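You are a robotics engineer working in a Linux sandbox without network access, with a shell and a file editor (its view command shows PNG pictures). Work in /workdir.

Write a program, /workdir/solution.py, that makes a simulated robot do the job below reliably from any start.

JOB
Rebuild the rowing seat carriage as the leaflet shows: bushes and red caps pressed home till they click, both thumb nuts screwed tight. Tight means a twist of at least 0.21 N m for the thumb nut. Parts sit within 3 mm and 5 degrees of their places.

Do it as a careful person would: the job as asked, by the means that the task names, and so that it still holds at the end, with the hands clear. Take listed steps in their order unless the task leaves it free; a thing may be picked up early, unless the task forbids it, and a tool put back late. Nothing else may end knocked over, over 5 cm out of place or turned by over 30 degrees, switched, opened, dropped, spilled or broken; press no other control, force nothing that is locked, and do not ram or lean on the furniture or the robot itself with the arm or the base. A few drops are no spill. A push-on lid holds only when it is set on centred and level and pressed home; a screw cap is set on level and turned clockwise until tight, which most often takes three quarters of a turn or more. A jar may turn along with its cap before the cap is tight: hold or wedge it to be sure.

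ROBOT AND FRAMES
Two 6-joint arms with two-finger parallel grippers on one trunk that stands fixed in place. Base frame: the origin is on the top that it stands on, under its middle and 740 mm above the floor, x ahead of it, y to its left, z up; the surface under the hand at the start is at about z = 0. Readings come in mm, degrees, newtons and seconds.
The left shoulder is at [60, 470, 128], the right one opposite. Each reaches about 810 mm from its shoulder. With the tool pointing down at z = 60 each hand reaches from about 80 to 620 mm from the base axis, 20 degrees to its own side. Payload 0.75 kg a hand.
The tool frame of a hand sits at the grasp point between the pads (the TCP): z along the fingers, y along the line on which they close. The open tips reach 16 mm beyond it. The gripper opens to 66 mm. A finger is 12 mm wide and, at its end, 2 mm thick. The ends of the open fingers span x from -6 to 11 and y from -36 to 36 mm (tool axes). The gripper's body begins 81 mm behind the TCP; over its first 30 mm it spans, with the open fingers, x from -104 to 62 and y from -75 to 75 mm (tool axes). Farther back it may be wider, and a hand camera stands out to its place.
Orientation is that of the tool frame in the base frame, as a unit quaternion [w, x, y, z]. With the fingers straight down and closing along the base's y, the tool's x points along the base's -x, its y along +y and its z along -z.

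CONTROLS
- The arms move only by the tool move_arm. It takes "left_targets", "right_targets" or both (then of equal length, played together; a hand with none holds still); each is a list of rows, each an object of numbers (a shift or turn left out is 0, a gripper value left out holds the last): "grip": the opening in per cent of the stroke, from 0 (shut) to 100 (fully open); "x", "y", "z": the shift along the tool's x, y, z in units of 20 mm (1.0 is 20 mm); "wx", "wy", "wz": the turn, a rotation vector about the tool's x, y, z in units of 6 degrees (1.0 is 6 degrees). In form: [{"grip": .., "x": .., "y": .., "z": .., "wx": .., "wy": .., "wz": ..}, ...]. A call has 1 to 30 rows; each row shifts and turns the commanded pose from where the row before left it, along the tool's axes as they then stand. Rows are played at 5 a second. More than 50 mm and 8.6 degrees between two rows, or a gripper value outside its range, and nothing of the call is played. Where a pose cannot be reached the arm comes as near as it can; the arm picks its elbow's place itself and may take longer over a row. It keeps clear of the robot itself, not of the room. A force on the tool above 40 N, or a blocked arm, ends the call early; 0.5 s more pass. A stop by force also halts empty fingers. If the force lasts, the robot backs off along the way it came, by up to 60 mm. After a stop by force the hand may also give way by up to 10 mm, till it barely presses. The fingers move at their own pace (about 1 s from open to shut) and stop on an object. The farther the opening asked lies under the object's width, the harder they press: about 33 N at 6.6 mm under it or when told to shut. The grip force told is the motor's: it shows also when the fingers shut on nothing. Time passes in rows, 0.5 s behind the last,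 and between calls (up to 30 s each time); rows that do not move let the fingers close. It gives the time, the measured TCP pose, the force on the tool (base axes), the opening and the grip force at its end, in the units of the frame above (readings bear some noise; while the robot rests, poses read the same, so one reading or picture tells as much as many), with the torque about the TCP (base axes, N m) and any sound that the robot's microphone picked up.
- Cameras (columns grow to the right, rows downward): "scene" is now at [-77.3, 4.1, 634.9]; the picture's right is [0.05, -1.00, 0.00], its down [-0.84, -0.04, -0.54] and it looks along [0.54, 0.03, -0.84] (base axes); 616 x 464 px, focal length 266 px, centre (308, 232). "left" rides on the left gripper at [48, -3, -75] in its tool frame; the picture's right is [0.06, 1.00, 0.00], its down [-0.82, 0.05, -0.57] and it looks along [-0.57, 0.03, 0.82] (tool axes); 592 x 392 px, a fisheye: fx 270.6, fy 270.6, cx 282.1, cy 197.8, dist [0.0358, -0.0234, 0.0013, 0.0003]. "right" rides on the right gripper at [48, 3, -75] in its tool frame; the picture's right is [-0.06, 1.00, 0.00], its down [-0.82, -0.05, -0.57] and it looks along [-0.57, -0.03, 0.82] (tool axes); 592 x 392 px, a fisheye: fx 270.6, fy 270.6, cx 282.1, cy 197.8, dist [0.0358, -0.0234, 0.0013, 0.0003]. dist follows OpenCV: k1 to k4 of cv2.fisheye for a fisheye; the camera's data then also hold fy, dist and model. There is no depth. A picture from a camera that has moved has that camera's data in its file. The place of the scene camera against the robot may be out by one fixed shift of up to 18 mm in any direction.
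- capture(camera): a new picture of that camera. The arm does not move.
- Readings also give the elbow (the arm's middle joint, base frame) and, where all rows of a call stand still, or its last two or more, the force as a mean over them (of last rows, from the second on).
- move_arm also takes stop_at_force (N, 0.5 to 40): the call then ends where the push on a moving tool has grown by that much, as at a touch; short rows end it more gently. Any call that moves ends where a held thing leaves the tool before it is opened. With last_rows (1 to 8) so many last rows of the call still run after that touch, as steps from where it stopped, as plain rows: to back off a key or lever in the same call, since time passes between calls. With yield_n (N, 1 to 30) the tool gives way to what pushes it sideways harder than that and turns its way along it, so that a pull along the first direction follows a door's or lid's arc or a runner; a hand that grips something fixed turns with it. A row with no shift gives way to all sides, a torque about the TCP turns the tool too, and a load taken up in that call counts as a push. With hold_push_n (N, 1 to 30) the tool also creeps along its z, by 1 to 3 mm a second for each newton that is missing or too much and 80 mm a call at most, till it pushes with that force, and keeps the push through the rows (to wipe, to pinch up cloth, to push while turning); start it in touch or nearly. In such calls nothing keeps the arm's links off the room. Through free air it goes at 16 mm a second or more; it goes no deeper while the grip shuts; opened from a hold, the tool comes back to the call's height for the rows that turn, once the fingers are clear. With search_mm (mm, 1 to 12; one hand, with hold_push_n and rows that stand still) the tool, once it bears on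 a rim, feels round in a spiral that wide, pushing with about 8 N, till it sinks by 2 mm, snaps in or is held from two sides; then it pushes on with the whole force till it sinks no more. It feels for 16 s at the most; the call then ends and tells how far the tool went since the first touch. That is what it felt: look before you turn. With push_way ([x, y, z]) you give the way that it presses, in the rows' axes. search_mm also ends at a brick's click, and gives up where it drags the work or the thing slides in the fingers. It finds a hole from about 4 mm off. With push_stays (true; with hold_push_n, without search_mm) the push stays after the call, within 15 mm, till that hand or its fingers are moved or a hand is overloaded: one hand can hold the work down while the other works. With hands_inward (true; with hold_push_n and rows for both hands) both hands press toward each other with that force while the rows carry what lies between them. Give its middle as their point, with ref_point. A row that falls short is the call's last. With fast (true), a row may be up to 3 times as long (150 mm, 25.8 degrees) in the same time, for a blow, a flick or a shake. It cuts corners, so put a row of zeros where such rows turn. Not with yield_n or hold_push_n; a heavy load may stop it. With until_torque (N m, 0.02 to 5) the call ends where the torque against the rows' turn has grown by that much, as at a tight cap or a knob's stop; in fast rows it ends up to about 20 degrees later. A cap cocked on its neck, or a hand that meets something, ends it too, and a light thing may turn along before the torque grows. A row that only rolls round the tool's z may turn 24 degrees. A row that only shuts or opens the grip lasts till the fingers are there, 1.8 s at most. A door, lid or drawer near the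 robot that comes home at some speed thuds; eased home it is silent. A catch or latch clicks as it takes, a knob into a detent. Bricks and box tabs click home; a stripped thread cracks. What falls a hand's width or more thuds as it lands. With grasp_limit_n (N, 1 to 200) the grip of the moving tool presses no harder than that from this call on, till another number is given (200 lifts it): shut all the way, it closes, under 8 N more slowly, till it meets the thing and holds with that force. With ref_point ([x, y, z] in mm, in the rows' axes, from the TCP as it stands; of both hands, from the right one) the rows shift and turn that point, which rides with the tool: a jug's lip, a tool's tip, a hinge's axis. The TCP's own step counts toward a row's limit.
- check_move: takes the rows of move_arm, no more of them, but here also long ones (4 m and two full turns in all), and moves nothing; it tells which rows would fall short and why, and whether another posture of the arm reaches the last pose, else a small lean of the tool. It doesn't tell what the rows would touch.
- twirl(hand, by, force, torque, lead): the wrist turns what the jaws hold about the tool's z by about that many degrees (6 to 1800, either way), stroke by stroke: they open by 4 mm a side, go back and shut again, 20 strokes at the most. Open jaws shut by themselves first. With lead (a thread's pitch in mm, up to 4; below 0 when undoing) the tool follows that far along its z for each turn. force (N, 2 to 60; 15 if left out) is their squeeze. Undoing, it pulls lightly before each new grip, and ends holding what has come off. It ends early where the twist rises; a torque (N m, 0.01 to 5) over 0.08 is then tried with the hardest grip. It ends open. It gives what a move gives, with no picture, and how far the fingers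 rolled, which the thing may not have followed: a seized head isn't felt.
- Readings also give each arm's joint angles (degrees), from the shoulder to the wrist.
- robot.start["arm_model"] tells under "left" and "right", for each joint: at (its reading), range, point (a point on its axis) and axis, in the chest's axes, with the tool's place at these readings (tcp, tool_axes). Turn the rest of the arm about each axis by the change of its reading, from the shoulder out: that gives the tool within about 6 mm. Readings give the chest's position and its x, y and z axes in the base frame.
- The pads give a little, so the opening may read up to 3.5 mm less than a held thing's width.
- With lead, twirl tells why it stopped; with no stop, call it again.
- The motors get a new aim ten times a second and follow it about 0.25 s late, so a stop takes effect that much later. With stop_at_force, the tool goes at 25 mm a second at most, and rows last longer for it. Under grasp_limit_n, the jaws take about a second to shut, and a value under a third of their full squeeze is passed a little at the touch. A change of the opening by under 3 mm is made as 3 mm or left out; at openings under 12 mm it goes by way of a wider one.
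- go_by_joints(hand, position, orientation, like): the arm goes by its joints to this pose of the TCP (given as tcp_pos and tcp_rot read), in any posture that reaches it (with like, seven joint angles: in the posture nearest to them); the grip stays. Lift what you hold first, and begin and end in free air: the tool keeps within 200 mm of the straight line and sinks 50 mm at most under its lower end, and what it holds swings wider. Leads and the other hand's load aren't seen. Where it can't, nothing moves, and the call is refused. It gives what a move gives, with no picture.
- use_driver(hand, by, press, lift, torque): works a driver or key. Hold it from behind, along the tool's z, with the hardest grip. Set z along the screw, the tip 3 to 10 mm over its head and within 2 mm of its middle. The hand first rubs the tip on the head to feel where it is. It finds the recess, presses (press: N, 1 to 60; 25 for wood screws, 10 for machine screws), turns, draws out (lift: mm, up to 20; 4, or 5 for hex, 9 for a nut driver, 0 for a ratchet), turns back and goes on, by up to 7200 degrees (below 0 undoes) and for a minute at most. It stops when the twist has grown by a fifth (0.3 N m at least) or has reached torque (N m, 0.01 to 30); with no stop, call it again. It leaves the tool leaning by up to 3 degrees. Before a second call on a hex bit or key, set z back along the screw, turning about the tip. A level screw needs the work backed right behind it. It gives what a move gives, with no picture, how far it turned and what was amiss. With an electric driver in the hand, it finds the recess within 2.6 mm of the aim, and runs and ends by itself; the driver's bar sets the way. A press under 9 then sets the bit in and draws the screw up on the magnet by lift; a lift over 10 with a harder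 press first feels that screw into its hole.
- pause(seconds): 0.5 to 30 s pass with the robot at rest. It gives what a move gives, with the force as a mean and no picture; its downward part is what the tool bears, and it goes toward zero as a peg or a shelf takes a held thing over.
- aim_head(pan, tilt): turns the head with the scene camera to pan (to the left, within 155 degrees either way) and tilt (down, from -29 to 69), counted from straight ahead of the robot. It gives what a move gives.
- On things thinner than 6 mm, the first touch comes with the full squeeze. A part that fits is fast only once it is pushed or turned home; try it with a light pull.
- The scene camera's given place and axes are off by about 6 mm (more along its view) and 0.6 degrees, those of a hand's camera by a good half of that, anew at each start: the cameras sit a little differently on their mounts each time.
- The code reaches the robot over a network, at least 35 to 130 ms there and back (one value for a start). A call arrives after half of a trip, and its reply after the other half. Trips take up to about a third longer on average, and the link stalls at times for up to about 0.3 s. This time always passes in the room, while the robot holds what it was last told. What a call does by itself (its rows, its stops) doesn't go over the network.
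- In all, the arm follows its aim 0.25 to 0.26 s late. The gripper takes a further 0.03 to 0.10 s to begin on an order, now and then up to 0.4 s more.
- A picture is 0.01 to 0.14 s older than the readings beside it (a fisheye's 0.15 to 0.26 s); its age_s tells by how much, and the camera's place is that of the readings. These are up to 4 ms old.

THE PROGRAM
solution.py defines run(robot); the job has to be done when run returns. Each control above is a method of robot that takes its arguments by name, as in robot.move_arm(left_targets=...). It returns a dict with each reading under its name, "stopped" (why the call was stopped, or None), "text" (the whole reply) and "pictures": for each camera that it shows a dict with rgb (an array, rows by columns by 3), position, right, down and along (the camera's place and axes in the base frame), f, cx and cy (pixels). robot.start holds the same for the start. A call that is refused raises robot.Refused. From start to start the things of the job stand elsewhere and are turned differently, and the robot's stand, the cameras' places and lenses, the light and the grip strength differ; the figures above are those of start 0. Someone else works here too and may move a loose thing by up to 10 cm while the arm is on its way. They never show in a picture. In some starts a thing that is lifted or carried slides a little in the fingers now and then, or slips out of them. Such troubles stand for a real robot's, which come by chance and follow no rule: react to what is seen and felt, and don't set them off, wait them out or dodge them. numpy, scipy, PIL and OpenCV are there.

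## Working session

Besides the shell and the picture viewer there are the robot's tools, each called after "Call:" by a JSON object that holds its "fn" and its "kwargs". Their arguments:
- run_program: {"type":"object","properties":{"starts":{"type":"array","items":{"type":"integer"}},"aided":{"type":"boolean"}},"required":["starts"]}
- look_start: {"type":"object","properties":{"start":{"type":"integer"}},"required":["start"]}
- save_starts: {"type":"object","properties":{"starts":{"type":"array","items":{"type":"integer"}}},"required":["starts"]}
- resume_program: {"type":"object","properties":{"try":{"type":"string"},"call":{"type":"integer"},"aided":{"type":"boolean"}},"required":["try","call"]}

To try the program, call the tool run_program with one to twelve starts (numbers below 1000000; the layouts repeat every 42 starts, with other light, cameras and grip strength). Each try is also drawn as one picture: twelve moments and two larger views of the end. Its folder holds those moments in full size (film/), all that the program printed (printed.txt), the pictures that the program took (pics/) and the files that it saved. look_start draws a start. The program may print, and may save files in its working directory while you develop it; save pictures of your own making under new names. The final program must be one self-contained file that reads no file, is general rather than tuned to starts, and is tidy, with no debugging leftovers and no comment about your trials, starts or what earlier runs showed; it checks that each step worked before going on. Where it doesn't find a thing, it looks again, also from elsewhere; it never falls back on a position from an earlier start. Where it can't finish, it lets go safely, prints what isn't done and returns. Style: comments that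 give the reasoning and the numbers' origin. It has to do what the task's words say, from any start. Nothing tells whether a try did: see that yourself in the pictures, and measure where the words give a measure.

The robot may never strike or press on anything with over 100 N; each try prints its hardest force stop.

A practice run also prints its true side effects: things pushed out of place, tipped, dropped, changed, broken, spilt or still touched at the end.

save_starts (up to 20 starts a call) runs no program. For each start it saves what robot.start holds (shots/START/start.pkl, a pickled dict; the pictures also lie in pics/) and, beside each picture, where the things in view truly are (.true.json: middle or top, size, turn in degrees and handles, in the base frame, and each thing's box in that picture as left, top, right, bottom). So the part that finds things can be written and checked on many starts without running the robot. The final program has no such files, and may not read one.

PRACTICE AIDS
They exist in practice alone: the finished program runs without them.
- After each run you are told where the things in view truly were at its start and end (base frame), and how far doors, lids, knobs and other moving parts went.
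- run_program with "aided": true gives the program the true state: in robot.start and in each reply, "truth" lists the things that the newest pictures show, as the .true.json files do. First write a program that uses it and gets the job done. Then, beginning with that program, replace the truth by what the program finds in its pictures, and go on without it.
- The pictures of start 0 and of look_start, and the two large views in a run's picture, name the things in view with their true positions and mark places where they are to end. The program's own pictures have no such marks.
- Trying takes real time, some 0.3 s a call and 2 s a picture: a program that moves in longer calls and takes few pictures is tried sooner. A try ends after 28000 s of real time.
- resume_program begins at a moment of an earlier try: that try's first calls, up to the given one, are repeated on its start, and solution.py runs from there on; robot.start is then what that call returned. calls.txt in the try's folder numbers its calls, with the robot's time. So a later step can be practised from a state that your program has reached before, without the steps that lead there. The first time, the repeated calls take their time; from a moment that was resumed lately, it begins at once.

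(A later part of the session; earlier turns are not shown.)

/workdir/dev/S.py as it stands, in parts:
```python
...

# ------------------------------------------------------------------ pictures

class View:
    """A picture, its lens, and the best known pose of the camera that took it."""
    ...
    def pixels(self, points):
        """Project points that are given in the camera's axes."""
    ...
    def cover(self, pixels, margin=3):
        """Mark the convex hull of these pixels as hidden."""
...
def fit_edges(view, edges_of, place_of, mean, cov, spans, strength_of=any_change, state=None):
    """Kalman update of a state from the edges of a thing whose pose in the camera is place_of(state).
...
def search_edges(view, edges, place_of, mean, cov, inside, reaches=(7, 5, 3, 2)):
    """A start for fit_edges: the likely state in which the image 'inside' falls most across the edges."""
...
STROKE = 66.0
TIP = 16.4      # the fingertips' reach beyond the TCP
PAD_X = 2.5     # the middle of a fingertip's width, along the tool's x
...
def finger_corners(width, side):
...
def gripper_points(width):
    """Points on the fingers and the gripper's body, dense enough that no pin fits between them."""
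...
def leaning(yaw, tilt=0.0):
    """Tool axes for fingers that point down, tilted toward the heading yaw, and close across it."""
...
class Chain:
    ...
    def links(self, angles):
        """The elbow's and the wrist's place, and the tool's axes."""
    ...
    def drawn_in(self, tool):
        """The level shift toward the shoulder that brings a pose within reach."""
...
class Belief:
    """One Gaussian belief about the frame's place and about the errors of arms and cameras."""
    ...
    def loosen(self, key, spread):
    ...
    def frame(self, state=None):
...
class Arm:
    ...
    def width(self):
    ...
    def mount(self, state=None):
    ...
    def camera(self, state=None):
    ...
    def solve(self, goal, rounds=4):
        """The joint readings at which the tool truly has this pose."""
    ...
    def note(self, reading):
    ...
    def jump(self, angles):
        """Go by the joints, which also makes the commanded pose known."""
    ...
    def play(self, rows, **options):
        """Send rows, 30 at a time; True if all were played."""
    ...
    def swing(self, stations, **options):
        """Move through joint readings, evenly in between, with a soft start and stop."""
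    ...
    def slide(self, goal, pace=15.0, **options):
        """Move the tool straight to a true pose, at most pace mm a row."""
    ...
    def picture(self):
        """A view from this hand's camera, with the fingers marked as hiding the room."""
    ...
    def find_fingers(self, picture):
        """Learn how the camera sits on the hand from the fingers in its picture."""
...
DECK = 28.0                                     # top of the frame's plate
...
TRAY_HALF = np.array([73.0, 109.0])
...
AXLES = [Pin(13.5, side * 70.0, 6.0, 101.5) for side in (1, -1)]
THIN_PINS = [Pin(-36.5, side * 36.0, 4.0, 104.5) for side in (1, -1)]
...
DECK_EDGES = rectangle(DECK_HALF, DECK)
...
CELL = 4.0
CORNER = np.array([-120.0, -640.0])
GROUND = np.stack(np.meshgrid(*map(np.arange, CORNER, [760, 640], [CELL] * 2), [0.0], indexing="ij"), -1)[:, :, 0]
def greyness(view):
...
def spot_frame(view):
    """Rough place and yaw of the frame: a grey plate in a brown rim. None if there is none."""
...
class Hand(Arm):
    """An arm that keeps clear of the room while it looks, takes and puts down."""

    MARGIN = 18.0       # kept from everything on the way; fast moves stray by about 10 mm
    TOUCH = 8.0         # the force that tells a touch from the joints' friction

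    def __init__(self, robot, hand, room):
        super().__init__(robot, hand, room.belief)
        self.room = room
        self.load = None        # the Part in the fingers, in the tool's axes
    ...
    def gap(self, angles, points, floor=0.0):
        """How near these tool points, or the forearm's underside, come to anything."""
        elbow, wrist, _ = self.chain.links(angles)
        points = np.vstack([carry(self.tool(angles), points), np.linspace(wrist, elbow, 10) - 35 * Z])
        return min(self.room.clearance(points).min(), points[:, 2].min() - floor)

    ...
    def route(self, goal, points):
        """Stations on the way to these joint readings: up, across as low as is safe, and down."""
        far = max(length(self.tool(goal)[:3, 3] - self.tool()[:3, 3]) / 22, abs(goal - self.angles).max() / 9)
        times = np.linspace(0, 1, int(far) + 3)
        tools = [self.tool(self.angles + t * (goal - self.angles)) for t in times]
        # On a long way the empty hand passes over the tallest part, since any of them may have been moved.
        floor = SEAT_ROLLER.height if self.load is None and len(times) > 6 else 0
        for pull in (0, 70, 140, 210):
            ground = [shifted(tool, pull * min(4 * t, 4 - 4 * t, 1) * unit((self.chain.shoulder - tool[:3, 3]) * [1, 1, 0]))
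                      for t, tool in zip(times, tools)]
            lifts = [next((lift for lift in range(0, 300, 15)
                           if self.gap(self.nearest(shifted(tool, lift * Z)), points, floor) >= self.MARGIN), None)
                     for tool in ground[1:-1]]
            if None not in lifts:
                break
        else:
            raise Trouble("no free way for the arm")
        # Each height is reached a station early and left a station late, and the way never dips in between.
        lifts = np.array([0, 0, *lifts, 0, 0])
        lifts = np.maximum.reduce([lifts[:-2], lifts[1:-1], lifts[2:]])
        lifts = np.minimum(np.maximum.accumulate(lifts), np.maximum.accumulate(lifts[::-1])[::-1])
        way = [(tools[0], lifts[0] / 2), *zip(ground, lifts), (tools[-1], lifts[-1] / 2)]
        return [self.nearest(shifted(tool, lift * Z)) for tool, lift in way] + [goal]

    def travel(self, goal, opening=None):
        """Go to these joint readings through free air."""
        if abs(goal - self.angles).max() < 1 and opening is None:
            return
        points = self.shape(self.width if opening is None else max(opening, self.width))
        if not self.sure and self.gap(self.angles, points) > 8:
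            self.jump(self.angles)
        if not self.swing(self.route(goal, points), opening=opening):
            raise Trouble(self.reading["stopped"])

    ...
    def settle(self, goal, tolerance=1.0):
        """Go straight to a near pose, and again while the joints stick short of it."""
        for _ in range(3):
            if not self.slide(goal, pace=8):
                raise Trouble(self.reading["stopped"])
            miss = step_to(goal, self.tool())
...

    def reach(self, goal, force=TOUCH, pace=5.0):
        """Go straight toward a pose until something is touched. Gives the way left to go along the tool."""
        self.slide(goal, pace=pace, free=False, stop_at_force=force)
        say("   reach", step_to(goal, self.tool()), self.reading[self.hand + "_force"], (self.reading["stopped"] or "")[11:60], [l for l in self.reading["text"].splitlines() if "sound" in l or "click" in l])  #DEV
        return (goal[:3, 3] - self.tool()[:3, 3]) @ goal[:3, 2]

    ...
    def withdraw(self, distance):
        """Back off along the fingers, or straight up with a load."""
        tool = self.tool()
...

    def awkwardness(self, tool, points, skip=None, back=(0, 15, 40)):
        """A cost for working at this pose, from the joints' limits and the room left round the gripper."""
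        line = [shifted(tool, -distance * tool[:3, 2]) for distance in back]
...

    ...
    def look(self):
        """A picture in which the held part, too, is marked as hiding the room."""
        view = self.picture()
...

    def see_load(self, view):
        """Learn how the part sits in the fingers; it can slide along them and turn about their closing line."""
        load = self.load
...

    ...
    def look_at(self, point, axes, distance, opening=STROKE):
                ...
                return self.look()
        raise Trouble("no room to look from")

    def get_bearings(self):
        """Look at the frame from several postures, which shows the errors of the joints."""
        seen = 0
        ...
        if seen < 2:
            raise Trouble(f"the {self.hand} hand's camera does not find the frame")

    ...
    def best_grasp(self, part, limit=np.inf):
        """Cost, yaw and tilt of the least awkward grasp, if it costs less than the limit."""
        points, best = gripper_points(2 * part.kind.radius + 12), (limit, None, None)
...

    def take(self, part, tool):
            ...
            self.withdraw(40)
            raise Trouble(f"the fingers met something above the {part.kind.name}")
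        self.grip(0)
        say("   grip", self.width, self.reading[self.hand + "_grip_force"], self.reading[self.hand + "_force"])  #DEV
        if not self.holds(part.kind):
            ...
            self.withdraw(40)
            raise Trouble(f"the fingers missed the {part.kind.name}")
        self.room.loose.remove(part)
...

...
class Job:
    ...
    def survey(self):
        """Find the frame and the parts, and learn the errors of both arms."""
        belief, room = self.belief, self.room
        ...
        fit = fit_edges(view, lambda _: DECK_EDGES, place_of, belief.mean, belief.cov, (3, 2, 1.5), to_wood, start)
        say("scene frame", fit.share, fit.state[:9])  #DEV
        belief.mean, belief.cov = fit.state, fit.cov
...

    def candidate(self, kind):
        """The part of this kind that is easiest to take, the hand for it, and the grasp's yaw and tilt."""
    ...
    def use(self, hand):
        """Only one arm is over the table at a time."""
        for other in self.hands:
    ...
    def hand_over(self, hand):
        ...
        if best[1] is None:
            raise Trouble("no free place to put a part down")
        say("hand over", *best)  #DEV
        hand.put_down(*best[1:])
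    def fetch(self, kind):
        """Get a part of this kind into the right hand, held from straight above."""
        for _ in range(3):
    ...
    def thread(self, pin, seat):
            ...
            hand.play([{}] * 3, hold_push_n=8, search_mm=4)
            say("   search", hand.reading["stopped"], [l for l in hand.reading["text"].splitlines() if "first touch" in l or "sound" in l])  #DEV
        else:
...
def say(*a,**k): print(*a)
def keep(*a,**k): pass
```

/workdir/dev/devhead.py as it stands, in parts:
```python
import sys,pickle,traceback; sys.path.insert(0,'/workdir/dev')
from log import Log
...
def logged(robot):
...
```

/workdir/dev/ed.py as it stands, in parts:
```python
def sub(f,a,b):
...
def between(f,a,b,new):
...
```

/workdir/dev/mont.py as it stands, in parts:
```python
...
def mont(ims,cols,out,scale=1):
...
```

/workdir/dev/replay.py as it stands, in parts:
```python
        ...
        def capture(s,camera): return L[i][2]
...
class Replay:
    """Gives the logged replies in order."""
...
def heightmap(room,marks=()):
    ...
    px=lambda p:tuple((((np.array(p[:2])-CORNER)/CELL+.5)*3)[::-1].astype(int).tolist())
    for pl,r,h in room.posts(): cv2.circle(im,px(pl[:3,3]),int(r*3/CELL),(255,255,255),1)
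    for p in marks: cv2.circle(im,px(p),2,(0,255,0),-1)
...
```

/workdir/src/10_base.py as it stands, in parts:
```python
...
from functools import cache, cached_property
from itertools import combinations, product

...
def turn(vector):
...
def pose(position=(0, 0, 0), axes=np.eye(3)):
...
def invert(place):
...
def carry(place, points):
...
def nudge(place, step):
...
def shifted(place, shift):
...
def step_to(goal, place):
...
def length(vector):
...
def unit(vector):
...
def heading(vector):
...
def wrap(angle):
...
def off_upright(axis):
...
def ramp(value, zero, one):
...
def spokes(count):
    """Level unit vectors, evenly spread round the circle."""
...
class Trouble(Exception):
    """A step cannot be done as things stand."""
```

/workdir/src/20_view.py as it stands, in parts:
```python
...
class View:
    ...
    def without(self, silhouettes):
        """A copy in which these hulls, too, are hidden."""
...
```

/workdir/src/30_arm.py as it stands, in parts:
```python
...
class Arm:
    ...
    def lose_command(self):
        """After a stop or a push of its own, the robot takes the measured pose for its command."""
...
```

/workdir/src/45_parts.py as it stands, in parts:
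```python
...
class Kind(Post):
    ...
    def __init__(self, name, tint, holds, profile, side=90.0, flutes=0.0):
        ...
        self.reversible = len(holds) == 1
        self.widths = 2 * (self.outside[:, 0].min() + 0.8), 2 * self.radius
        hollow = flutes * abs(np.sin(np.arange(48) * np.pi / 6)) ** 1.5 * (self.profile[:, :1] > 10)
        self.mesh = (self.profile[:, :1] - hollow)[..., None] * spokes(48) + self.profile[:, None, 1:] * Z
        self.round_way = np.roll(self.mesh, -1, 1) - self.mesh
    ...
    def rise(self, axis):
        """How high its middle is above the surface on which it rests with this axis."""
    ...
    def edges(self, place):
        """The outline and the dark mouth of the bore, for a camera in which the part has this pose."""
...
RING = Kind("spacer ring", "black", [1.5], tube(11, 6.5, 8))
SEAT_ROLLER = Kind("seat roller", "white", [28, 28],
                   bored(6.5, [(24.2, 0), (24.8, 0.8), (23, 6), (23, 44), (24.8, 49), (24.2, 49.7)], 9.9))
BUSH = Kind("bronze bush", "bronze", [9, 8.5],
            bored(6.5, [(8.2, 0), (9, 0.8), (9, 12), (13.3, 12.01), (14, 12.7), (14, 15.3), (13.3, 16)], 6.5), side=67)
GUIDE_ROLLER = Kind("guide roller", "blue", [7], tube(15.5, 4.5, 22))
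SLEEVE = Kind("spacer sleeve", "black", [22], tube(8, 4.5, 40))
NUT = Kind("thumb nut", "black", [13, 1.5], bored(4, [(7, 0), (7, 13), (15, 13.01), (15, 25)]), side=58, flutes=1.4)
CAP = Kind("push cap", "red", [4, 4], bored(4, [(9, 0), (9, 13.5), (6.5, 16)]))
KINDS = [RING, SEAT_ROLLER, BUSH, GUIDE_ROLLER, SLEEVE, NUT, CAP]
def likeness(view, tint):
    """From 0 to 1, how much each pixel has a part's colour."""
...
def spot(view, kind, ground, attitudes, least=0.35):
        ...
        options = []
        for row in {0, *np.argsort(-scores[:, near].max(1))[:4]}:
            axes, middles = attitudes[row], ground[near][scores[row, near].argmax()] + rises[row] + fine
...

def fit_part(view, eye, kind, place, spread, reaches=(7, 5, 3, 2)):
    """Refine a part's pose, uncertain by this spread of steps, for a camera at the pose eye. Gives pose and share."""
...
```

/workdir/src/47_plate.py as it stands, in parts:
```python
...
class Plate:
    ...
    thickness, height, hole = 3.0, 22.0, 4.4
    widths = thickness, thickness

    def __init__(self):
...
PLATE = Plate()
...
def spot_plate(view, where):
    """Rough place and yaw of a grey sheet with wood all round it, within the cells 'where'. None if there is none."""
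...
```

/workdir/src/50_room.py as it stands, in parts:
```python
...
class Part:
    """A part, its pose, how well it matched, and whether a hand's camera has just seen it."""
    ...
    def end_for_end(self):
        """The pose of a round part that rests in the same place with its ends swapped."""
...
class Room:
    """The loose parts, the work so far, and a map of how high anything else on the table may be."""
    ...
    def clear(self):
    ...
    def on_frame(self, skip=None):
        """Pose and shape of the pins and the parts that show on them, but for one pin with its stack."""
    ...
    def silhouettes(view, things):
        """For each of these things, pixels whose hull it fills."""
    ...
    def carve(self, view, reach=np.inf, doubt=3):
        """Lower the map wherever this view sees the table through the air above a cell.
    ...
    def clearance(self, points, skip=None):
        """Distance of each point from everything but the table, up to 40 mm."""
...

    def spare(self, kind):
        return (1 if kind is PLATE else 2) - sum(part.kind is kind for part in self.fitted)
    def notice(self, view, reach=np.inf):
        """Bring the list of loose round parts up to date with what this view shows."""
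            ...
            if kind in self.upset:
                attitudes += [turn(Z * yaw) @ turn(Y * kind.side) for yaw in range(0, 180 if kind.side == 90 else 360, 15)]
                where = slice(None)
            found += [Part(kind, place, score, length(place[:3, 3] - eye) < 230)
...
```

```bash
cd /workdir && python3 - <<'E'
import sys; sys.path.insert(0,'/workdir/dev')
from ed import *
between('45_parts.py','def fit_part(',None,'''def fit_part(view, eye, part, spread, pivot=None, reaches=(7, 5, 3, 2)):
    """Refine a part's pose for a camera at the pose eye. Gives the pose and the share of its edges that fit.

    The pose is uncertain by this spread of steps, which turn about the pivot or else the part's middle.
    """
    kind, centre = part.kind, pose(part.middle if pivot is None else pivot)
    held = invert(centre) @ part.place
    mean, cov = np.zeros(6), np.diag(np.square(spread, dtype=float))
    # A knob's flutes repeat every 45 degrees, so it is tried at three turns.
    turns = [np.r_[0, 0, 0, yaw * part.axis] for yaw in ((0, -15, 15) if kind.flutes else (0,))]

    def place_of(step):
        return invert(eye) @ nudge(centre, step) @ held

    def best_from(start):
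        return max((fit_edges(view, kind.edges, place_of, mean, cov, (*reaches[2:], 1.5), state=start + step)
                    for step in turns), key=merit)

    def merit(fit):
        return fit.share - 0.01 * np.square(fit.state / (np.array(spread) + 0.1)).sum()

    fit = best_from(mean)
    if fit.share < 0.8:
        start = search_edges(view, kind.edges(place_of(mean)), place_of, mean, cov, likeness(view, kind.tint), reaches)
        fit = max(fit, best_from(start), key=merit)
    keep("part", view, eye=eye, kind=kind.name, place=part.place, spread=spread, pivot=pivot, result=eye @ place_of(fit.state), share=fit.share)  #DEV
    return eye @ place_of(fit.state), fit.share * min(fit.count / 20, 1)
''')
sub('50_room.py','''                attitudes += [turn(Z * yaw) @ turn(Y * kind.side) for yaw in range(0, 180 if kind.side == 90 else 360, 15)]
''','''                # The outline tells a part's ends apart only where they differ in width.
                attitudes += [turn(Y * 180)] * (kind.side < 90)
                attitudes += [turn(Z * yaw) @ turn(Y * kind.side) for yaw in range(0, 360 if kind.side < 90 else 180, 15)]
''')
sub('45_parts.py','''        for row in {0, *np.argsort''','''        for row in {0, *np.argsort''')
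E
cat > src/60_hand.py <<'E'


# ------------------------------------------------------------------ handling

class Hand(Arm):
    """An arm that keeps clear of the room while it looks, takes and puts down."""

    MARGIN = 18.0       # kept from everything on the way; fast moves stray by about 10 mm
    TOUCH = 8.0         # the force that tells a touch from the joints' friction
    TILTS = -40, 48     # with the fingertips on the table, a greater tilt brings a camera down on it

    def __init__(self, robot, hand, room):
        super().__init__(robot, hand, room.belief)
        self.room = room
        self.load = None        # the Part in the fingers, in the tool's axes
        # High over its own side of the table, out of the way of the scene camera and the other arm.
        self.home = self.chain.angles(pose(self.chain.shoulder * [1, 1, 0] + [170, 0, 330], leaning(0)))

    @property
    def carried(self):
        """The held part, in the base's axes."""
        return Part(self.load.kind, self.tool() @ self.load.place)

    def shape(self, opening):
        points = gripper_points(round(opening))
        return points if self.load is None else np.vstack([points, carry(self.load.place, self.load.kind.hull)])

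    def gap(self, angles, points, floor=0.0):
        """How near these tool points, or the forearm's underside, come to anything."""
        elbow, wrist, _ = self.chain.links(angles)
        points = np.vstack([carry(self.tool(angles), points), np.linspace(wrist, elbow, 10) - 35 * Z])
        return min(self.room.clearance(points).min(), points[:, 2].min() - floor)

    def nearest(self, tool, like=0.0):
        """The joint readings for a true pose, or for the nearest one within reach, without a full turn from 'like'."""
        read = tool @ invert(self.tool(self.chain.angles(tool))) @ self.chain.pose(self.chain.angles(tool))
        angles = self.solve(shifted(tool, self.chain.drawn_in(read)))
        return np.clip(like + wrap(angles - like), self.chain.low, self.chain.high)

    def route(self, goal, points):
        """Stations on the way to these joint readings: up, across as low as is safe, and down."""
        far = max(length(self.tool(goal)[:3, 3] - self.tool()[:3, 3]) / 22, abs(goal - self.angles).max() / 9)
        times = np.linspace(0, 1, int(far) + 3)
        direct = self.angles + times[:, None] * (goal - self.angles)
        # On a long way the empty hand passes over the tallest part, since any of them may have been moved.
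        floor = SEAT_ROLLER.height if self.load is None and len(times) > 6 else 0

        def station(index, lift, pull):
            tool, t = self.tool(direct[index]), times[index]
            inward = unit((self.chain.shoulder - tool[:3, 3]) * [1, 1, 0])
            return self.nearest(shifted(tool, lift * Z + pull * min(4 * t, 4 - 4 * t, 1) * inward), direct[index])

        for pull in (0, 70, 140, 210):
            lifts = [next((lift for lift in range(0, 300, 15)
                           if self.gap(station(index, lift, pull), points, floor) >= self.MARGIN), None)
                     for index in range(1, len(times) - 1)]
            if None not in lifts:
                break
        else:
            raise Trouble("no free way for the arm")
        # Each height is reached a station early and left a station late, and the way never dips in between.
        lifts = np.array([0, 0, *lifts, 0, 0])
        lifts = np.maximum.reduce([lifts[:-2], lifts[1:-1], lifts[2:]])
        lifts = np.minimum(np.maximum.accumulate(lifts), np.maximum.accumulate(lifts[::-1])[::-1])
        way = [(0, lifts[0] / 2), *enumerate(lifts), (-1, lifts[-1] / 2)]
        return [station(index, lift, pull) for index, lift in way] + [goal]

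    def travel(self, goal, opening=None):
        """Go to these joint readings through free air."""
        opening = opening if self.load is None else None
        if abs(goal - self.angles).max() < 1 and abs((opening or self.width) - self.width) < 3:
            return
        points = self.shape(max(opening or 0, self.width))
        if not self.sure and self.gap(self.angles, points) > 8:
            self.jump(self.angles)
        if not self.swing(self.route(goal, points), opening=opening):
            raise Trouble(self.reading["stopped"])

    def rest(self):
        self.travel(self.home)

    def settle(self, goal, tolerance=1.0):
        """Go straight to a near pose, and again while the joints stick short of it."""
        if not self.sure:
            self.jump(self.angles)
        for _ in range(4):
            if not self.slide(goal, pace=8):
                raise Trouble(self.reading["stopped"])
            miss = step_to(goal, self.tool())
            say("   settle", miss)  #DEV
            if length(miss[:2]) < tolerance and abs(miss[2]) < 4:
                return
            self.bias += np.clip(0.6 * (self.angles - self.solve(goal)), -1, 1)
            tolerance += 0.25
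        if length(miss[:3]) > 8:
            raise Trouble("the arm does not get where it should")

    def reach(self, goal, enough, force=TOUCH):
        """Go straight toward a pose until something is touched. Gives the way left to go along the tool.

        The joints' friction can feign a touch, so one that leaves more than 'enough' is tried again.
        """
        left = np.inf
        for _ in range(5):
            played = self.slide(goal, pace=5, free=False, stop_at_force=force)
            left, before = (goal[:3, 3] - self.tool()[:3, 3]) @ goal[:3, 2], left
            say("   reach", step_to(goal, self.tool()), self.reading[self.hand + "_force"], (self.reading["stopped"] or "")[11:60], *[l for l in self.reading["text"].splitlines() if "heard" in l])  #DEV
            self.check_load()
            if played or self.clicked or left < enough or left > before - 1:
                break
        return left

    def withdraw(self, distance):
        """Back off along the fingers, or straight up with a load."""
        tool = self.tool()
        goal = self.nearest(shifted(tool, distance * (-tool[:3, 2] if self.load is None else Z)), self.angles)
        if not self.slide(self.tool(goal)):
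            raise Trouble(self.reading["stopped"])

    def awkwardness(self, tool, points, skip=None, back=(0, 15, 40)):
        """A cost for working at this pose, from the joints' limits and the room left round the gripper."""
        line = [shifted(tool, -distance * tool[:3, 2]) for distance in back]
        angles = [self.solve(line[0], 1), self.solve(line[-1], 1)]
        slack = min(map(self.chain.slack, angles))
        if slack < 1 or abs(angles[0][5] - angles[1][5]) > 90:
            return np.inf
        gap = self.room.clearance(np.array([carry(place, points) for place in line]), skip).min()
        roll = abs(angles[0][5]) / 300 + abs(angles[0][5] - self.angles[5]) / 500
        return 2 * ramp(slack, 14, 0) ** 2 + roll + (max(12 - gap, 0) / 5) ** 2

    # -------------------------------------------------------------- looking

    def look(self):
        """A picture in which the held part, too, is marked as hiding the room."""
        view = self.picture()
        if self.load is not None:
            self.see_load(view)
            view.cover(view.pixels(carry(invert(self.mount()) @ self.load.place, self.load.kind.hull)))
        return view

    def look_from(self, tool, opening=STROKE):
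        """Take a picture from this tool pose, or from as far back along the fingers as is safe."""
        points = self.shape(opening)
        for back in range(0, 250, 15):
            angles = self.nearest(shifted(tool, -back * tool[:3, 2]))
            if self.gap(angles, points) >= self.MARGIN:
                self.travel(angles, opening)
                return self.look()
        raise Trouble("no room to look from")

    def look_down(self, point, height, aside=0.0):
        """A picture of a point's surroundings from above. The camera sees best a little ahead of the fingers."""
        axes = leaning(heading(point - self.chain.shoulder) + aside)
        return self.look_from(pose(point + axes @ [0.2 * height, 0, -height], axes))

    def see_load(self, view):
        """Learn how the part sits in the fingers; it can slide along them and turn about their closing line."""
        self.check_load()
        load = self.load
        # The plate's weight also twists it in the pads.
        spread = [2.5, 0.4, 2.5, 4 if load.kind is PLATE else 0.6, 4, 8 if load.kind.flutes else 0.6]
        place, share = fit_part(view, self.mount(), load, spread, [PAD_X, 0, TIP - 5])
        if share < 0.6:
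            wider = fit_part(view, self.mount(), load, spread * np.array([2, 1, 2, 2, 4, 1]), [PAD_X, 0, TIP - 5], (20, 12, 5, 3, 2))
            place, share = wider if wider[1] > share + 0.1 else (place, share)
        say("   load", load.kind.name, share, place[:3, 3], place[:3, 2] * 57.3, self.width)  #DEV
        if share > 0.45:
            load.place = place
        elif load.kind is PLATE:
            raise Trouble("the side plate is not seen in the fingers")

    def see_frame(self, view):
        """Refine the belief from the outline of the frame, or of the side plate on it. True if it was seen."""
        belief, lid = self.belief, self.room.lid
        view = view.without(self.room.silhouettes(view, self.room.on_frame()))
        edges_of, strength = (PLATE.edges, any_change) if lid else (lambda _: DECK_EDGES, to_wood)

        def place_of(state):
            return invert(self.camera(state)) @ belief.frame(state) @ (lid.place if lid else pose())

        start = search_edges(view, edges_of(place_of(belief.mean)), place_of, belief.mean, belief.cov, greyness(view))
        fit = max((fit_edges(view, edges_of, place_of, belief.mean, belief.cov, (4, 2.5, 1.5), strength, state)
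                   for state in (start, belief.mean)), key=lambda fit: fit.share)
        before = invert(belief.frame()) @ self.tool()  #DEV
        keep("frame", view, eye=view.pose, result=invert(place_of(fit.state)), share=fit.share)  #DEV
        if fit.share > 0.55:
            belief.mean, belief.cov = fit.state, fit.cov
        say("   frame", self.hand, fit.share, fit.count, step_to(invert(belief.frame()) @ self.tool(), before))  #DEV
        return fit.share > 0.55

    def get_bearings(self):
        """Look at the frame from several postures, which shows the errors of the joints."""
        seen = 0
        for yaw, tilt in ((0, 0), (-45, 10), (45, 25)):
            middle = carry(self.belief.frame(), DECK * Z)
            for more in range(0, 45, 5):
                axes = leaning(heading(middle - self.chain.shoulder) + yaw, tilt + more)
                tool = pose(middle - (150 + more) * axes[:, 2], axes)
                if self.chain.slack(self.solve(tool)) > 3:
                    break
            self.belief.loosen("frame", [0.2, 0.2, 0.1])
            seen += self.see_frame(self.look_from(tool))
        if seen < 2:
            raise Trouble(f"the {self.hand} hand's camera does not find the frame")

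    # -------------------------------------------------------------- taking and putting down

    @staticmethod
    def grasp(part, yaw, tilt):
        """The tool pose that takes a round part across its axis, or the side plate by the middle of its flange."""
        kind = part.kind
        if kind is PLATE:
            axes = leaning(yaw, tilt)
            flange = [kind.half[0] - kind.thickness / 2, 0, kind.thickness + 7.5]
            return part.place @ pose(flange - axes @ [PAD_X, 0, TIP - 5], axes)
        hold = kind.holds[0 if part.lies or part.axis[2] > 0 else -1]
        depth = min((kind.height - hold) / 2, 5)
        # A part that lies is taken by its middle, unless one end is the wider.
        off_middle = (hold + depth - kind.height / 2) * (part.axis * (kind.side < 90) if part.lies else Z)
        if kind.flutes and not part.lies:
            yaw -= (yaw - heading(part.place[:3, 0]) + 22.5) % 45 - 22.5
        axes = leaning(yaw, tilt)
        # A nut is taken on the wrist's axis, about which it will be turned.
        tool = pose(part.middle + off_middle - axes @ [0 if kind.flutes else PAD_X, 0, TIP - depth], axes)
        lowest = carry(tool, finger_corners(0, 1)[:4])[:, 2].min()
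        return shifted(tool, max(part.middle[2] - kind.rise(part.axis) + 1.5 - lowest, 0) * Z)

    @staticmethod
    def above(part, tool, gap):
        """The tool drawn back along the fingers until their tips are this far above the part's top."""
        top = carry(part.place, part.kind.hull)[:, 2].max()
        return shifted(tool, (top + gap - carry(tool, TIP * Z)[2]) / tool[2, 2] * tool[:3, 2])

    @staticmethod
    def skew(kind, axis):
        """The tool's tilt at which a part stands upright that has this axis in the tool's axes."""
        tilt = heading([-axis[2], -axis[0]])
        return wrap(2 * tilt) / 2 if kind.reversible else tilt

    def grasp_cost(self, part, yaw, tilt):
        """A part taken askew has to be stood up and taken again; one taken upside down, to be laid down before that."""
        if part.kind is PLATE:
            return abs(tilt) / 8
        skew = self.skew(part.kind, part.axis @ leaning(yaw, tilt))
        # A part that falls up to 7 degrees short of upright rights itself when it is let go.
        beyond = max(self.TILTS[0] - skew, skew - self.TILTS[1]) - 7
        if beyond < 0:
            return 3 * (abs(skew) > 6) + abs(skew) / 20 + (part.lies and tilt > 24)
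        return 16 + tilt / 50 if beyond < 90 else np.inf

    def best_grasp(self, part, limit=np.inf):
        """Cost, yaw and tilt of the least awkward grasp, if it costs less than the limit."""
        if part.kind is PLATE:
            yaws = [90, -90]
        elif part.lies:
            yaws = heading(part.axis) + np.array([0, 180])
        else:
            yaws = heading(part.middle - self.chain.shoulder) + np.arange(-165, 166, 15)
        points, best = gripper_points(round(part.kind.opening)), (limit, None, None)
        for cost, *grasp in sorted((self.grasp_cost(part, yaw, tilt), yaw, tilt)
                                   for yaw in yaws for tilt in (0, 12, -12, 24, -24, 36, *self.TILTS)):
            if cost >= best[0]:
                break
            cost += self.awkwardness(self.grasp(part, *grasp), points, part)
            if cost < best[0]:
                best = cost, *grasp
        return best

    def grip(self, opening):
        self.play([{"grip": float(np.clip(100 * opening / STROKE, 0, 100))}])

    def holds(self, kind):
        """Whether the opening suits this kind of part; the pads give by up to 3.5 mm."""
        return kind.widths[0] - 5 < self.width < kind.widths[1] + 2 and "left the tool" not in (self.reading["stopped"] or "")

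    def check_load(self):
        if self.load is not None and not self.holds(self.load.kind):
            raise Trouble(f"the {self.load.kind.name} has slipped from the fingers")

    def take(self, part, tool):
        """Close the fingers on a part from a pose close above it."""
        self.settle(self.above(part, tool, 7), 2)
        if self.reach(tool, 3) > 4:
            raise Trouble(f"the fingers met something above the {part.kind.name}")
        self.grip(0)
        say("   grip", self.width, self.reading[self.hand + "_grip_force"], self.reading[self.hand + "_force"])  #DEV
        if not self.holds(part.kind):
            self.grip(part.kind.opening)
            raise Trouble(f"the fingers missed the {part.kind.name}")
        # Closing centres the part between the pads.
        into_tool = invert(self.tool())
        self.load = Part(part.kind, shifted(into_tool @ part.place, -(into_tool @ tool)[1, 3] * Y))

    def let_go(self):
        """Open the fingers and draw them back over the part's top."""
        part, self.load = self.carried, None
        self.grip(self.width + 11)
        self.withdraw(length(self.above(part, self.tool(), 22)[:3, 3] - self.tool()[:3, 3]))

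    def setting_down(self, foot, yaw):
        """The tool pose, with this heading, in which the held part stands on a point or, if it cannot, lies there."""
        load = self.load
        tilt = self.skew(load.kind, load.axis)
        if not self.TILTS[0] - 15 < tilt < self.TILTS[1] + 15:
            tilt -= 90 * np.sign(tilt)
        axes = leaning(yaw, np.clip(tilt, *self.TILTS))
        return pose(foot + load.kind.rise(axes @ load.axis) * Z - axes @ load.middle, axes)

    def as_left(self, tool):
        """The held part as it will rest when it is let go at this tool pose."""
        part = Part(self.load.kind, tool @ self.load.place, score=2.0)
        axes = turn(Z * heading(part.axis)) @ turn(Y * part.kind.side * part.lies)
        middle = part.middle * [1, 1, 0] + part.kind.rise(axes[:, 2]) * Z
        part.place = pose(middle - axes[:, 2] * part.kind.height / 2, axes)
        return part

    def put_down(self, foot, yaw):
        self.travel(self.solve(self.setting_down(foot + 25 * Z, yaw)))
        self.look()
        self.reach(self.setting_down(foot - 8 * Z, yaw), 10, force=5)
        self.room.loose.append(self.as_left(self.tool()))
        self.let_go()
E
cat > src/70_job.py <<'E'


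# ------------------------------------------------------------------ fetching parts

class Bench:
    """Both hands and what they know of the table: finds a part and gets it into the right hand."""

    def __init__(self, robot):
        self.robot, self.belief = robot, Belief()
        self.room = Room(self.belief)
        self.left, self.right = self.hands = [Hand(robot, hand, self.room) for hand in ("left", "right")]

    def scene_pose(self, stated, state):
        return nudge(stated, state[self.belief.at["scene"]])

    def scene(self):
        return View(self.robot.capture(camera="scene")["pictures"]["scene"])

    def survey(self):
        """Find the frame and the parts, and learn the errors of both arms."""
        belief = self.belief
        for hand in self.hands:
            hand.find_fingers(self.robot.start["pictures"][hand.hand])
            hand.jump(hand.home)
        for pan, tilt in ((0, 60), (-15, 52), (15, 66)):
            self.robot.aim_head(pan=pan, tilt=tilt)
            view = self.scene()
            rough = spot_frame(view)
            if rough is not None:
                break
        else:
            raise Trouble("the frame is not in sight")
        belief.mean[belief.at["frame"]] = rough

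        def place_of(state):
            return invert(self.scene_pose(view.pose, state)) @ belief.frame(state)

        start = search_edges(view, DECK_EDGES, place_of, belief.mean, belief.cov, greyness(view), (4, 3, 2))
        fit = fit_edges(view, lambda _: DECK_EDGES, place_of, belief.mean, belief.cov, (3, 2, 1.5), to_wood, start)
        say("scene frame", fit.share, fit.state[:9])  #DEV
        belief.mean, belief.cov = fit.state, fit.cov
        self.study(view)
        for hand in self.hands:
            hand.get_bearings()
            hand.rest()
        self.study(view)

    def study(self, scene):
        """List the parts and map the table anew from a picture of the scene camera."""
        room, view = self.room, scene.without([])
        view.pose = self.scene_pose(scene.pose, self.belief.mean)
        room.clear()
        if not room.lid and not self.holder(PLATE):
            off_tray = (abs(carry(invert(self.belief.frame()), GROUND)[..., :2]) > TRAY_HALF).any(-1)
            place = spot_plate(view, off_tray & (length(GROUND - self.right.chain.shoulder) < 720))
            room.loose += [] if place is None else [Part(PLATE, place)]
        room.notice(view)
        room.carve(view)
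        say("loose", *[f"{p.kind.name} {p.middle} {off_upright(p.axis):.0f} {p.score:.2f};" for p in room.loose])  #DEV

    def overview(self):
        for hand in self.hands:
            hand.rest()
        self.study(self.scene())

    def holder(self, kind):
        return next((hand for hand in self.hands if hand.load is not None and hand.load.kind is kind), None)

    def use(self, hand):
        """Only one arm is over the table at a time."""
        (self.left if hand is self.right else self.right).rest()
        return hand

    def take_note(self, view):
        self.room.notice(view, 320)
        self.room.carve(view, 330)
        say("   sees", *[f"{p.kind.name} {p.middle} {off_upright(p.axis):.0f} {p.score:.2f};" for p in self.room.loose if p.close or p.kind in self.room.upset])  #DEV

    def look_round(self, point, aside=0.0):
        """Look down on a place with the nearer hand, or with the right one wherever that reaches."""
        hand = self.right if length(point[:2] - self.right.chain.shoulder[:2]) < 600 else self.left
        self.take_note(self.use(hand).look_down(point * [1, 1, 0], 175, aside))

    def search(self, kind):
        """Ever wider looks for a part that is missing; yields after each."""
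        self.overview()
        yield
        self.room.upset.add(kind)
        self.overview()
        yield
        middle = self.belief.frame()[:3, 3]
        spots = [spot for spot in GROUND[15::35, 20::35].reshape(-1, 3) if self.room.on_table(spot)]
        for point, aside in [(middle, 70), (middle, -70), *sorted(zip(spots, repeat(0)), key=lambda item: length(item[0] - middle))]:
            self.look_round(point, aside)
            yield

    def candidate(self, kind):
        """The part of this kind that is easiest to take, the hand for it, and the grasp's yaw and tilt; or None."""
        best = 80, None
        for hand, part in product((self.right, self.left), self.room.loose):
            if part.kind is kind:
                # The left hand has to pass the part on, a poor match may be no part at all,
                # and one that has fallen on the frame is in the way.
                fallen = part.middle[2] > DECK
                extra = 3 * (hand is self.left) + 25 * max(0.6 - part.score, 0) - 6 * part.close - 20 * fallen
                cost, *grasp = hand.best_grasp(part, best[0] - extra)
                if grasp[0] is not None:
                    best = cost + extra, (part, hand, *grasp)
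        if best[1]: say("candidate", kind.name, best[0], best[1][1].hand, best[1][0].middle, best[1][0].axis, best[1][0].score, *best[1][2:])  #DEV
        return best[1]

    def measure(self, view, part):
        """Refine the pose of a part that lies loose. Gives the share of its edges that fit."""
        kind = part.kind
        spread = [4, 4, 2, 6, 6, 10] if part.lies else [4, 4, 2, 0.3, 0.3, 10 if kind.flutes else 0]
        place, share = fit_part(view, view.pose, part, spread)
        if kind in self.room.upset and not kind.reversible:
            other = fit_part(view, view.pose, Part(kind, part.end_for_end()), spread)
            say("   other end", share, other[1])  #DEV
            place, share = other if other[1] > share + 0.04 else (place, share)
        say("   near", share, step_to(place, part.place))  #DEV
        if share > 0.45:
            part.place = place
        return share

    def pick(self, kind):
        """Look at a round part from ever closer and take it."""
        search, doubts = self.search(kind), 0
        for _ in range(50):
            choice = self.candidate(kind)
            if choice is None:
                if next(search, "over"):
                    break
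                continue
            part, hand, yaw, tilt = choice
            self.use(hand)
            if not part.close:
                self.take_note(hand.look_from(hand.above(part, hand.grasp(part, yaw, min(tilt, 24)), 85 - kind.height)))
                # Whatever a look from so near does not confirm is something else.
                self.room.loose = [other for other in self.room.loose if other is not part]
                continue
            axis = part.axis
            share = self.measure(hand.look_from(hand.above(part, hand.grasp(part, yaw, tilt), 22), kind.opening), part)
            if part.axis @ axis < 0.7:
                continue
            # In poor light the edges may never be clear; the part's colour has then placed it well enough.
            if share > 0.45 or (doubts > 1 and part.score > 0.6):
                if part.lies:
                    yaw += wrap(2 * (heading(part.axis) - yaw)) / 2
                hand.take(part, hand.grasp(part, yaw, tilt))
                self.room.loose.remove(part)
                hand.withdraw(25)
                return
            part.close, doubts = False, doubts + 1
            self.room.upset.add(kind)
            if doubts > 4:
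                break
        raise Trouble(f"no {kind.name} is found within reach")

    def pick_plate(self):
        """Find out which side the plate's flange is on and how it leans, and take it by the flange."""
        hand = self.use(self.right)
        for aside in (0, 60, -60, 120):
            part = next((part for part in self.room.loose if part.kind is PLATE), None)
            if part is not None:
                view = hand.look_down(part.middle, 190, aside)
                part.place, share = max((fit_part(view, view.pose, Part(PLATE, part.place @ pose(axes=turn(Z * yaw))),
                                                  [8, 8, 8, 6, 6, 4], reaches=(12, 8, 5, 3, 2)) for yaw in (0, 180)),
                                        key=lambda fit: fit[1])
                say("   plate", share, part.middle, part.axis * 57.3, heading(part.place[:3, 0]))  #DEV
                if share > 0.72:
                    break
            self.overview()
        else:
            raise Trouble("the side plate is not found")
        part.close = True
        self.take_note(view)
        cost, *grasp = hand.best_grasp(part)
        say("candidate plate", cost, *grasp)  #DEV
        if grasp[0] is None:
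            raise Trouble("the side plate is out of reach")
        view = hand.look_from(hand.above(part, hand.grasp(part, *grasp), 25), PLATE.opening)
        place, share = fit_part(view, view.pose, part, [3, 3, 3, 2, 2, 1])
        say("   near", share, step_to(place, part.place))  #DEV
        if share < 0.6:
            raise Trouble("the side plate is no longer where it was")
        part.place = place
        hand.take(part, hand.grasp(part, *grasp))
        self.room.loose.remove(part)
        hand.withdraw(50)

    def hand_over(self, hand):
        """Put the held part down where the right hand can best take it."""
        spots = GROUND[::5, ::5].reshape(-1, 3)
        spots = spots[(length(spots - self.right.chain.shoulder) < 570) & (length(spots - hand.chain.shoulder) < 700)]
        spots = spots[self.room.on_table(spots)]
        # A gripper that is tilted far needs more room.
        askew = abs(hand.skew(hand.load.kind, hand.load.axis)) > 20
        room = self.room.clearance(spots[:, None] + (60 if askew else 15) * spokes(8) + 5 * Z).min(1)
        way = length(spots - hand.tool()[:3, 3]) + length(spots - self.belief.frame()[:3, 3])
        points, best, wanted = gripper_points(round(hand.width + 11)), (80, None), 1.2
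        for index in np.argsort(way + 20 * (40 - room))[:60]:
            tools = {yaw: hand.setting_down(spots[index], yaw) for yaw in range(0, 360, 30)}
            costs = sorted((hand.awkwardness(tool, points) + (40 - room[index]) / 8, yaw) for yaw, tool in tools.items())
            for cost, yaw in costs:
                part = hand.as_left(tools[yaw])
                more, *grasp = self.right.best_grasp(part, best[0] - cost)
                if grasp[0] is not None:
                    best, wanted = (cost + more, (spots[index], yaw)), 7 if part.lies else 1.2
                if not part.lies:
                    break
            if best[0] < wanted:
                break
        if best[1] is None:
            raise Trouble("no free place to put a part down")
        say("hand over", *best)  #DEV
        hand.put_down(*best[1])

    def fetch(self, kind):
        """Get a part of this kind into the right hand, held from straight above."""
        for _ in range(8):
            if not self.holder(kind):
                self.pick_plate() if kind is PLATE else self.pick(kind)
            hand = self.use(self.holder(kind))
            hand.look()
            if kind is PLATE or (hand is self.right and off_upright(-hand.load.axis) < 8):
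                return
            self.hand_over(hand)
        raise Trouble(f"could not get a good hold of a {kind.name}")


# ------------------------------------------------------------------ the job

# seat is the height of a part's underside when it is home; until it is pressed or screwed it stands higher by 'proud'.
Step = namedtuple("Step", "kind pin seat proud")
STEPS = [Step(kind, pin, seat, proud) for kind, pins, seat, proud in (
    (RING, AXLES, DECK, 0), (SEAT_ROLLER, AXLES, 36, 0), (BUSH, AXLES, 74, 10), (GUIDE_ROLLER, THIN_PINS, DECK, 0),
    (SLEEVE, THIN_PINS, 50, 0), (PLATE, [ALL_PINS], 90.5, 0), (NUT, AXLES, 94, 7), (CAP, THIN_PINS, 94.5, 6)) for pin in pins]


class Job(Bench):
    """The leaflet's steps, each done with the right hand, which alone reaches all four pins."""

    PRESS = 38.0        # just under the force at which the robot ends a move
    TWIST = 0.35        # 0.21 N m are asked for; the rest is for the error of a torque reckoned from the motors

    def on_pin(self, step, height, yaw=0.0):
        return self.belief.frame() @ pose([step.pin.x, step.pin.y, height], turn(Z * yaw))

    def holding_at(self, step, height, yaw):
        """The tool pose in which the held part is on its pin at this height."""
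        return self.on_pin(step, height, yaw) @ invert(self.right.load.place)

    def tips_at(self, step, height, yaw):
        """The tool pose in which the fingertips straddle a pin at this height."""
        return self.on_pin(step, height, yaw) @ pose([PAD_X, 0, TIP], leaning(0))

    def best_yaw(self, step, tool_at, opening, tried=()):
        """The turn about a pin at which the gripper has room and its camera sees the frame; tool_at(yaw) is the lowest pose."""
        inward = heading(self.belief.frame()[:3, 3] - self.on_pin(step, 0)[:3, 3])

        def cost(yaw):
            tool = tool_at(yaw)
            facing = heading(-tool[:3, 0])
            again = sum(abs(wrap(facing - other)) < 40 for other in tried)
            return (self.right.awkwardness(tool, gripper_points(round(opening)), step.pin, (0, 25, step.pin.top - step.seat + 20))
                    + abs(wrap(facing - inward)) / 150 + 2 * again)

        return min(range(0, 360, 15), key=cost)

    def aim(self, step):
        """Bring the held part to just above its pin. Gives its turn about the pin."""
        hand, top = self.right, step.pin.top
        if step.kind is PLATE:
            # The plate hides what is under it, so the look is taken with it held off to one side.
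            yaw, aside = 0, -80 * self.belief.frame()[:3, 0]
        else:
            yaw = self.best_yaw(step, lambda yaw: self.holding_at(step, step.seat, yaw), hand.width + 11, self.tried)
            aside = 0
        hand.travel(hand.nearest(shifted(self.holding_at(step, top + 22, yaw), aside)))
        self.tried.append(heading(-hand.tool()[:3, 0]))
        self.belief.loosen("frame", [0.5, 0.5, 0.3])
        if not hand.see_frame(hand.look()):
            raise Trouble("the frame is not seen where it was")
        if step.kind is PLATE:
            hand.settle(self.holding_at(step, top + 18, yaw), 3)
            hand.look()
        hand.settle(self.holding_at(step, top + 5, yaw))
        return yaw

    def feel_for_pin(self, push):
        self.right.play([{}] * 3, hold_push_n=push, search_mm=4)
        say("   search", self.right.reading["stopped"], *[l for l in self.right.reading["text"].splitlines() if "first touch" in l or "heard" in l], invert(self.belief.frame())[:3] @ self.right.carried.place[:, 3])  #DEV
        self.right.check_load()

    def lower(self, step, yaw):
        """Lower the held part over its pin as far as it slides."""
        hand = self.right
        for _ in range(3):
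            hand.reach(self.holding_at(step, step.seat + step.proud - 2, yaw), 5, force=14)
            if hand.carried.place[2, 3] < step.pin.smooth:
                return
            self.feel_for_pin(8)
        raise Trouble(f"the {step.kind.name} does not go over its pin")

    def push_on(self, step, yaw):
        """Push the held cap on. The arm gives by up to 25 mm under the full force, so the aim lies that much deeper."""
        hand = self.right
        hand.reach(self.holding_at(step, step.seat - 25, yaw), 27, self.PRESS)
        if not hand.clicked and hand.carried.place[2, 3] > step.seat + step.proud + 2:
            self.feel_for_pin(15)

    def screw(self, step):
        """Screw down the nut that is between the fingers. True once it resists with the twist that is asked for."""
        hand = self.right
        for _ in range(5):
            # The thread is M8, with a pitch of 1.25 mm, and takes some five turns.
            hand.note(self.robot.twirl(hand=hand.hand, by=720, force=15, torque=self.TWIST, lead=1.25))
            hand.lose_command()
            say("   twirl", *[l for l in hand.reading["text"].splitlines() if not l.startswith(("left", "right", "chest", "head ", "time"))], hand.width, invert(self.belief.frame())[:3] @ hand.tool()[:, 3])  #DEV
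            if hand.reading["stopped"]:
                return "torque" in hand.reading["stopped"]
            # The soft arm sinks a little with each stroke, and must not come to rub on the plate.
            facing = heading(-hand.tool()[:3, 0])
            hand.settle(pose(self.on_pin(step, step.seat + 16 + TIP)[:3, 3], leaning(facing)), 1.5)
        return False

    def put_on(self, step, yaw):
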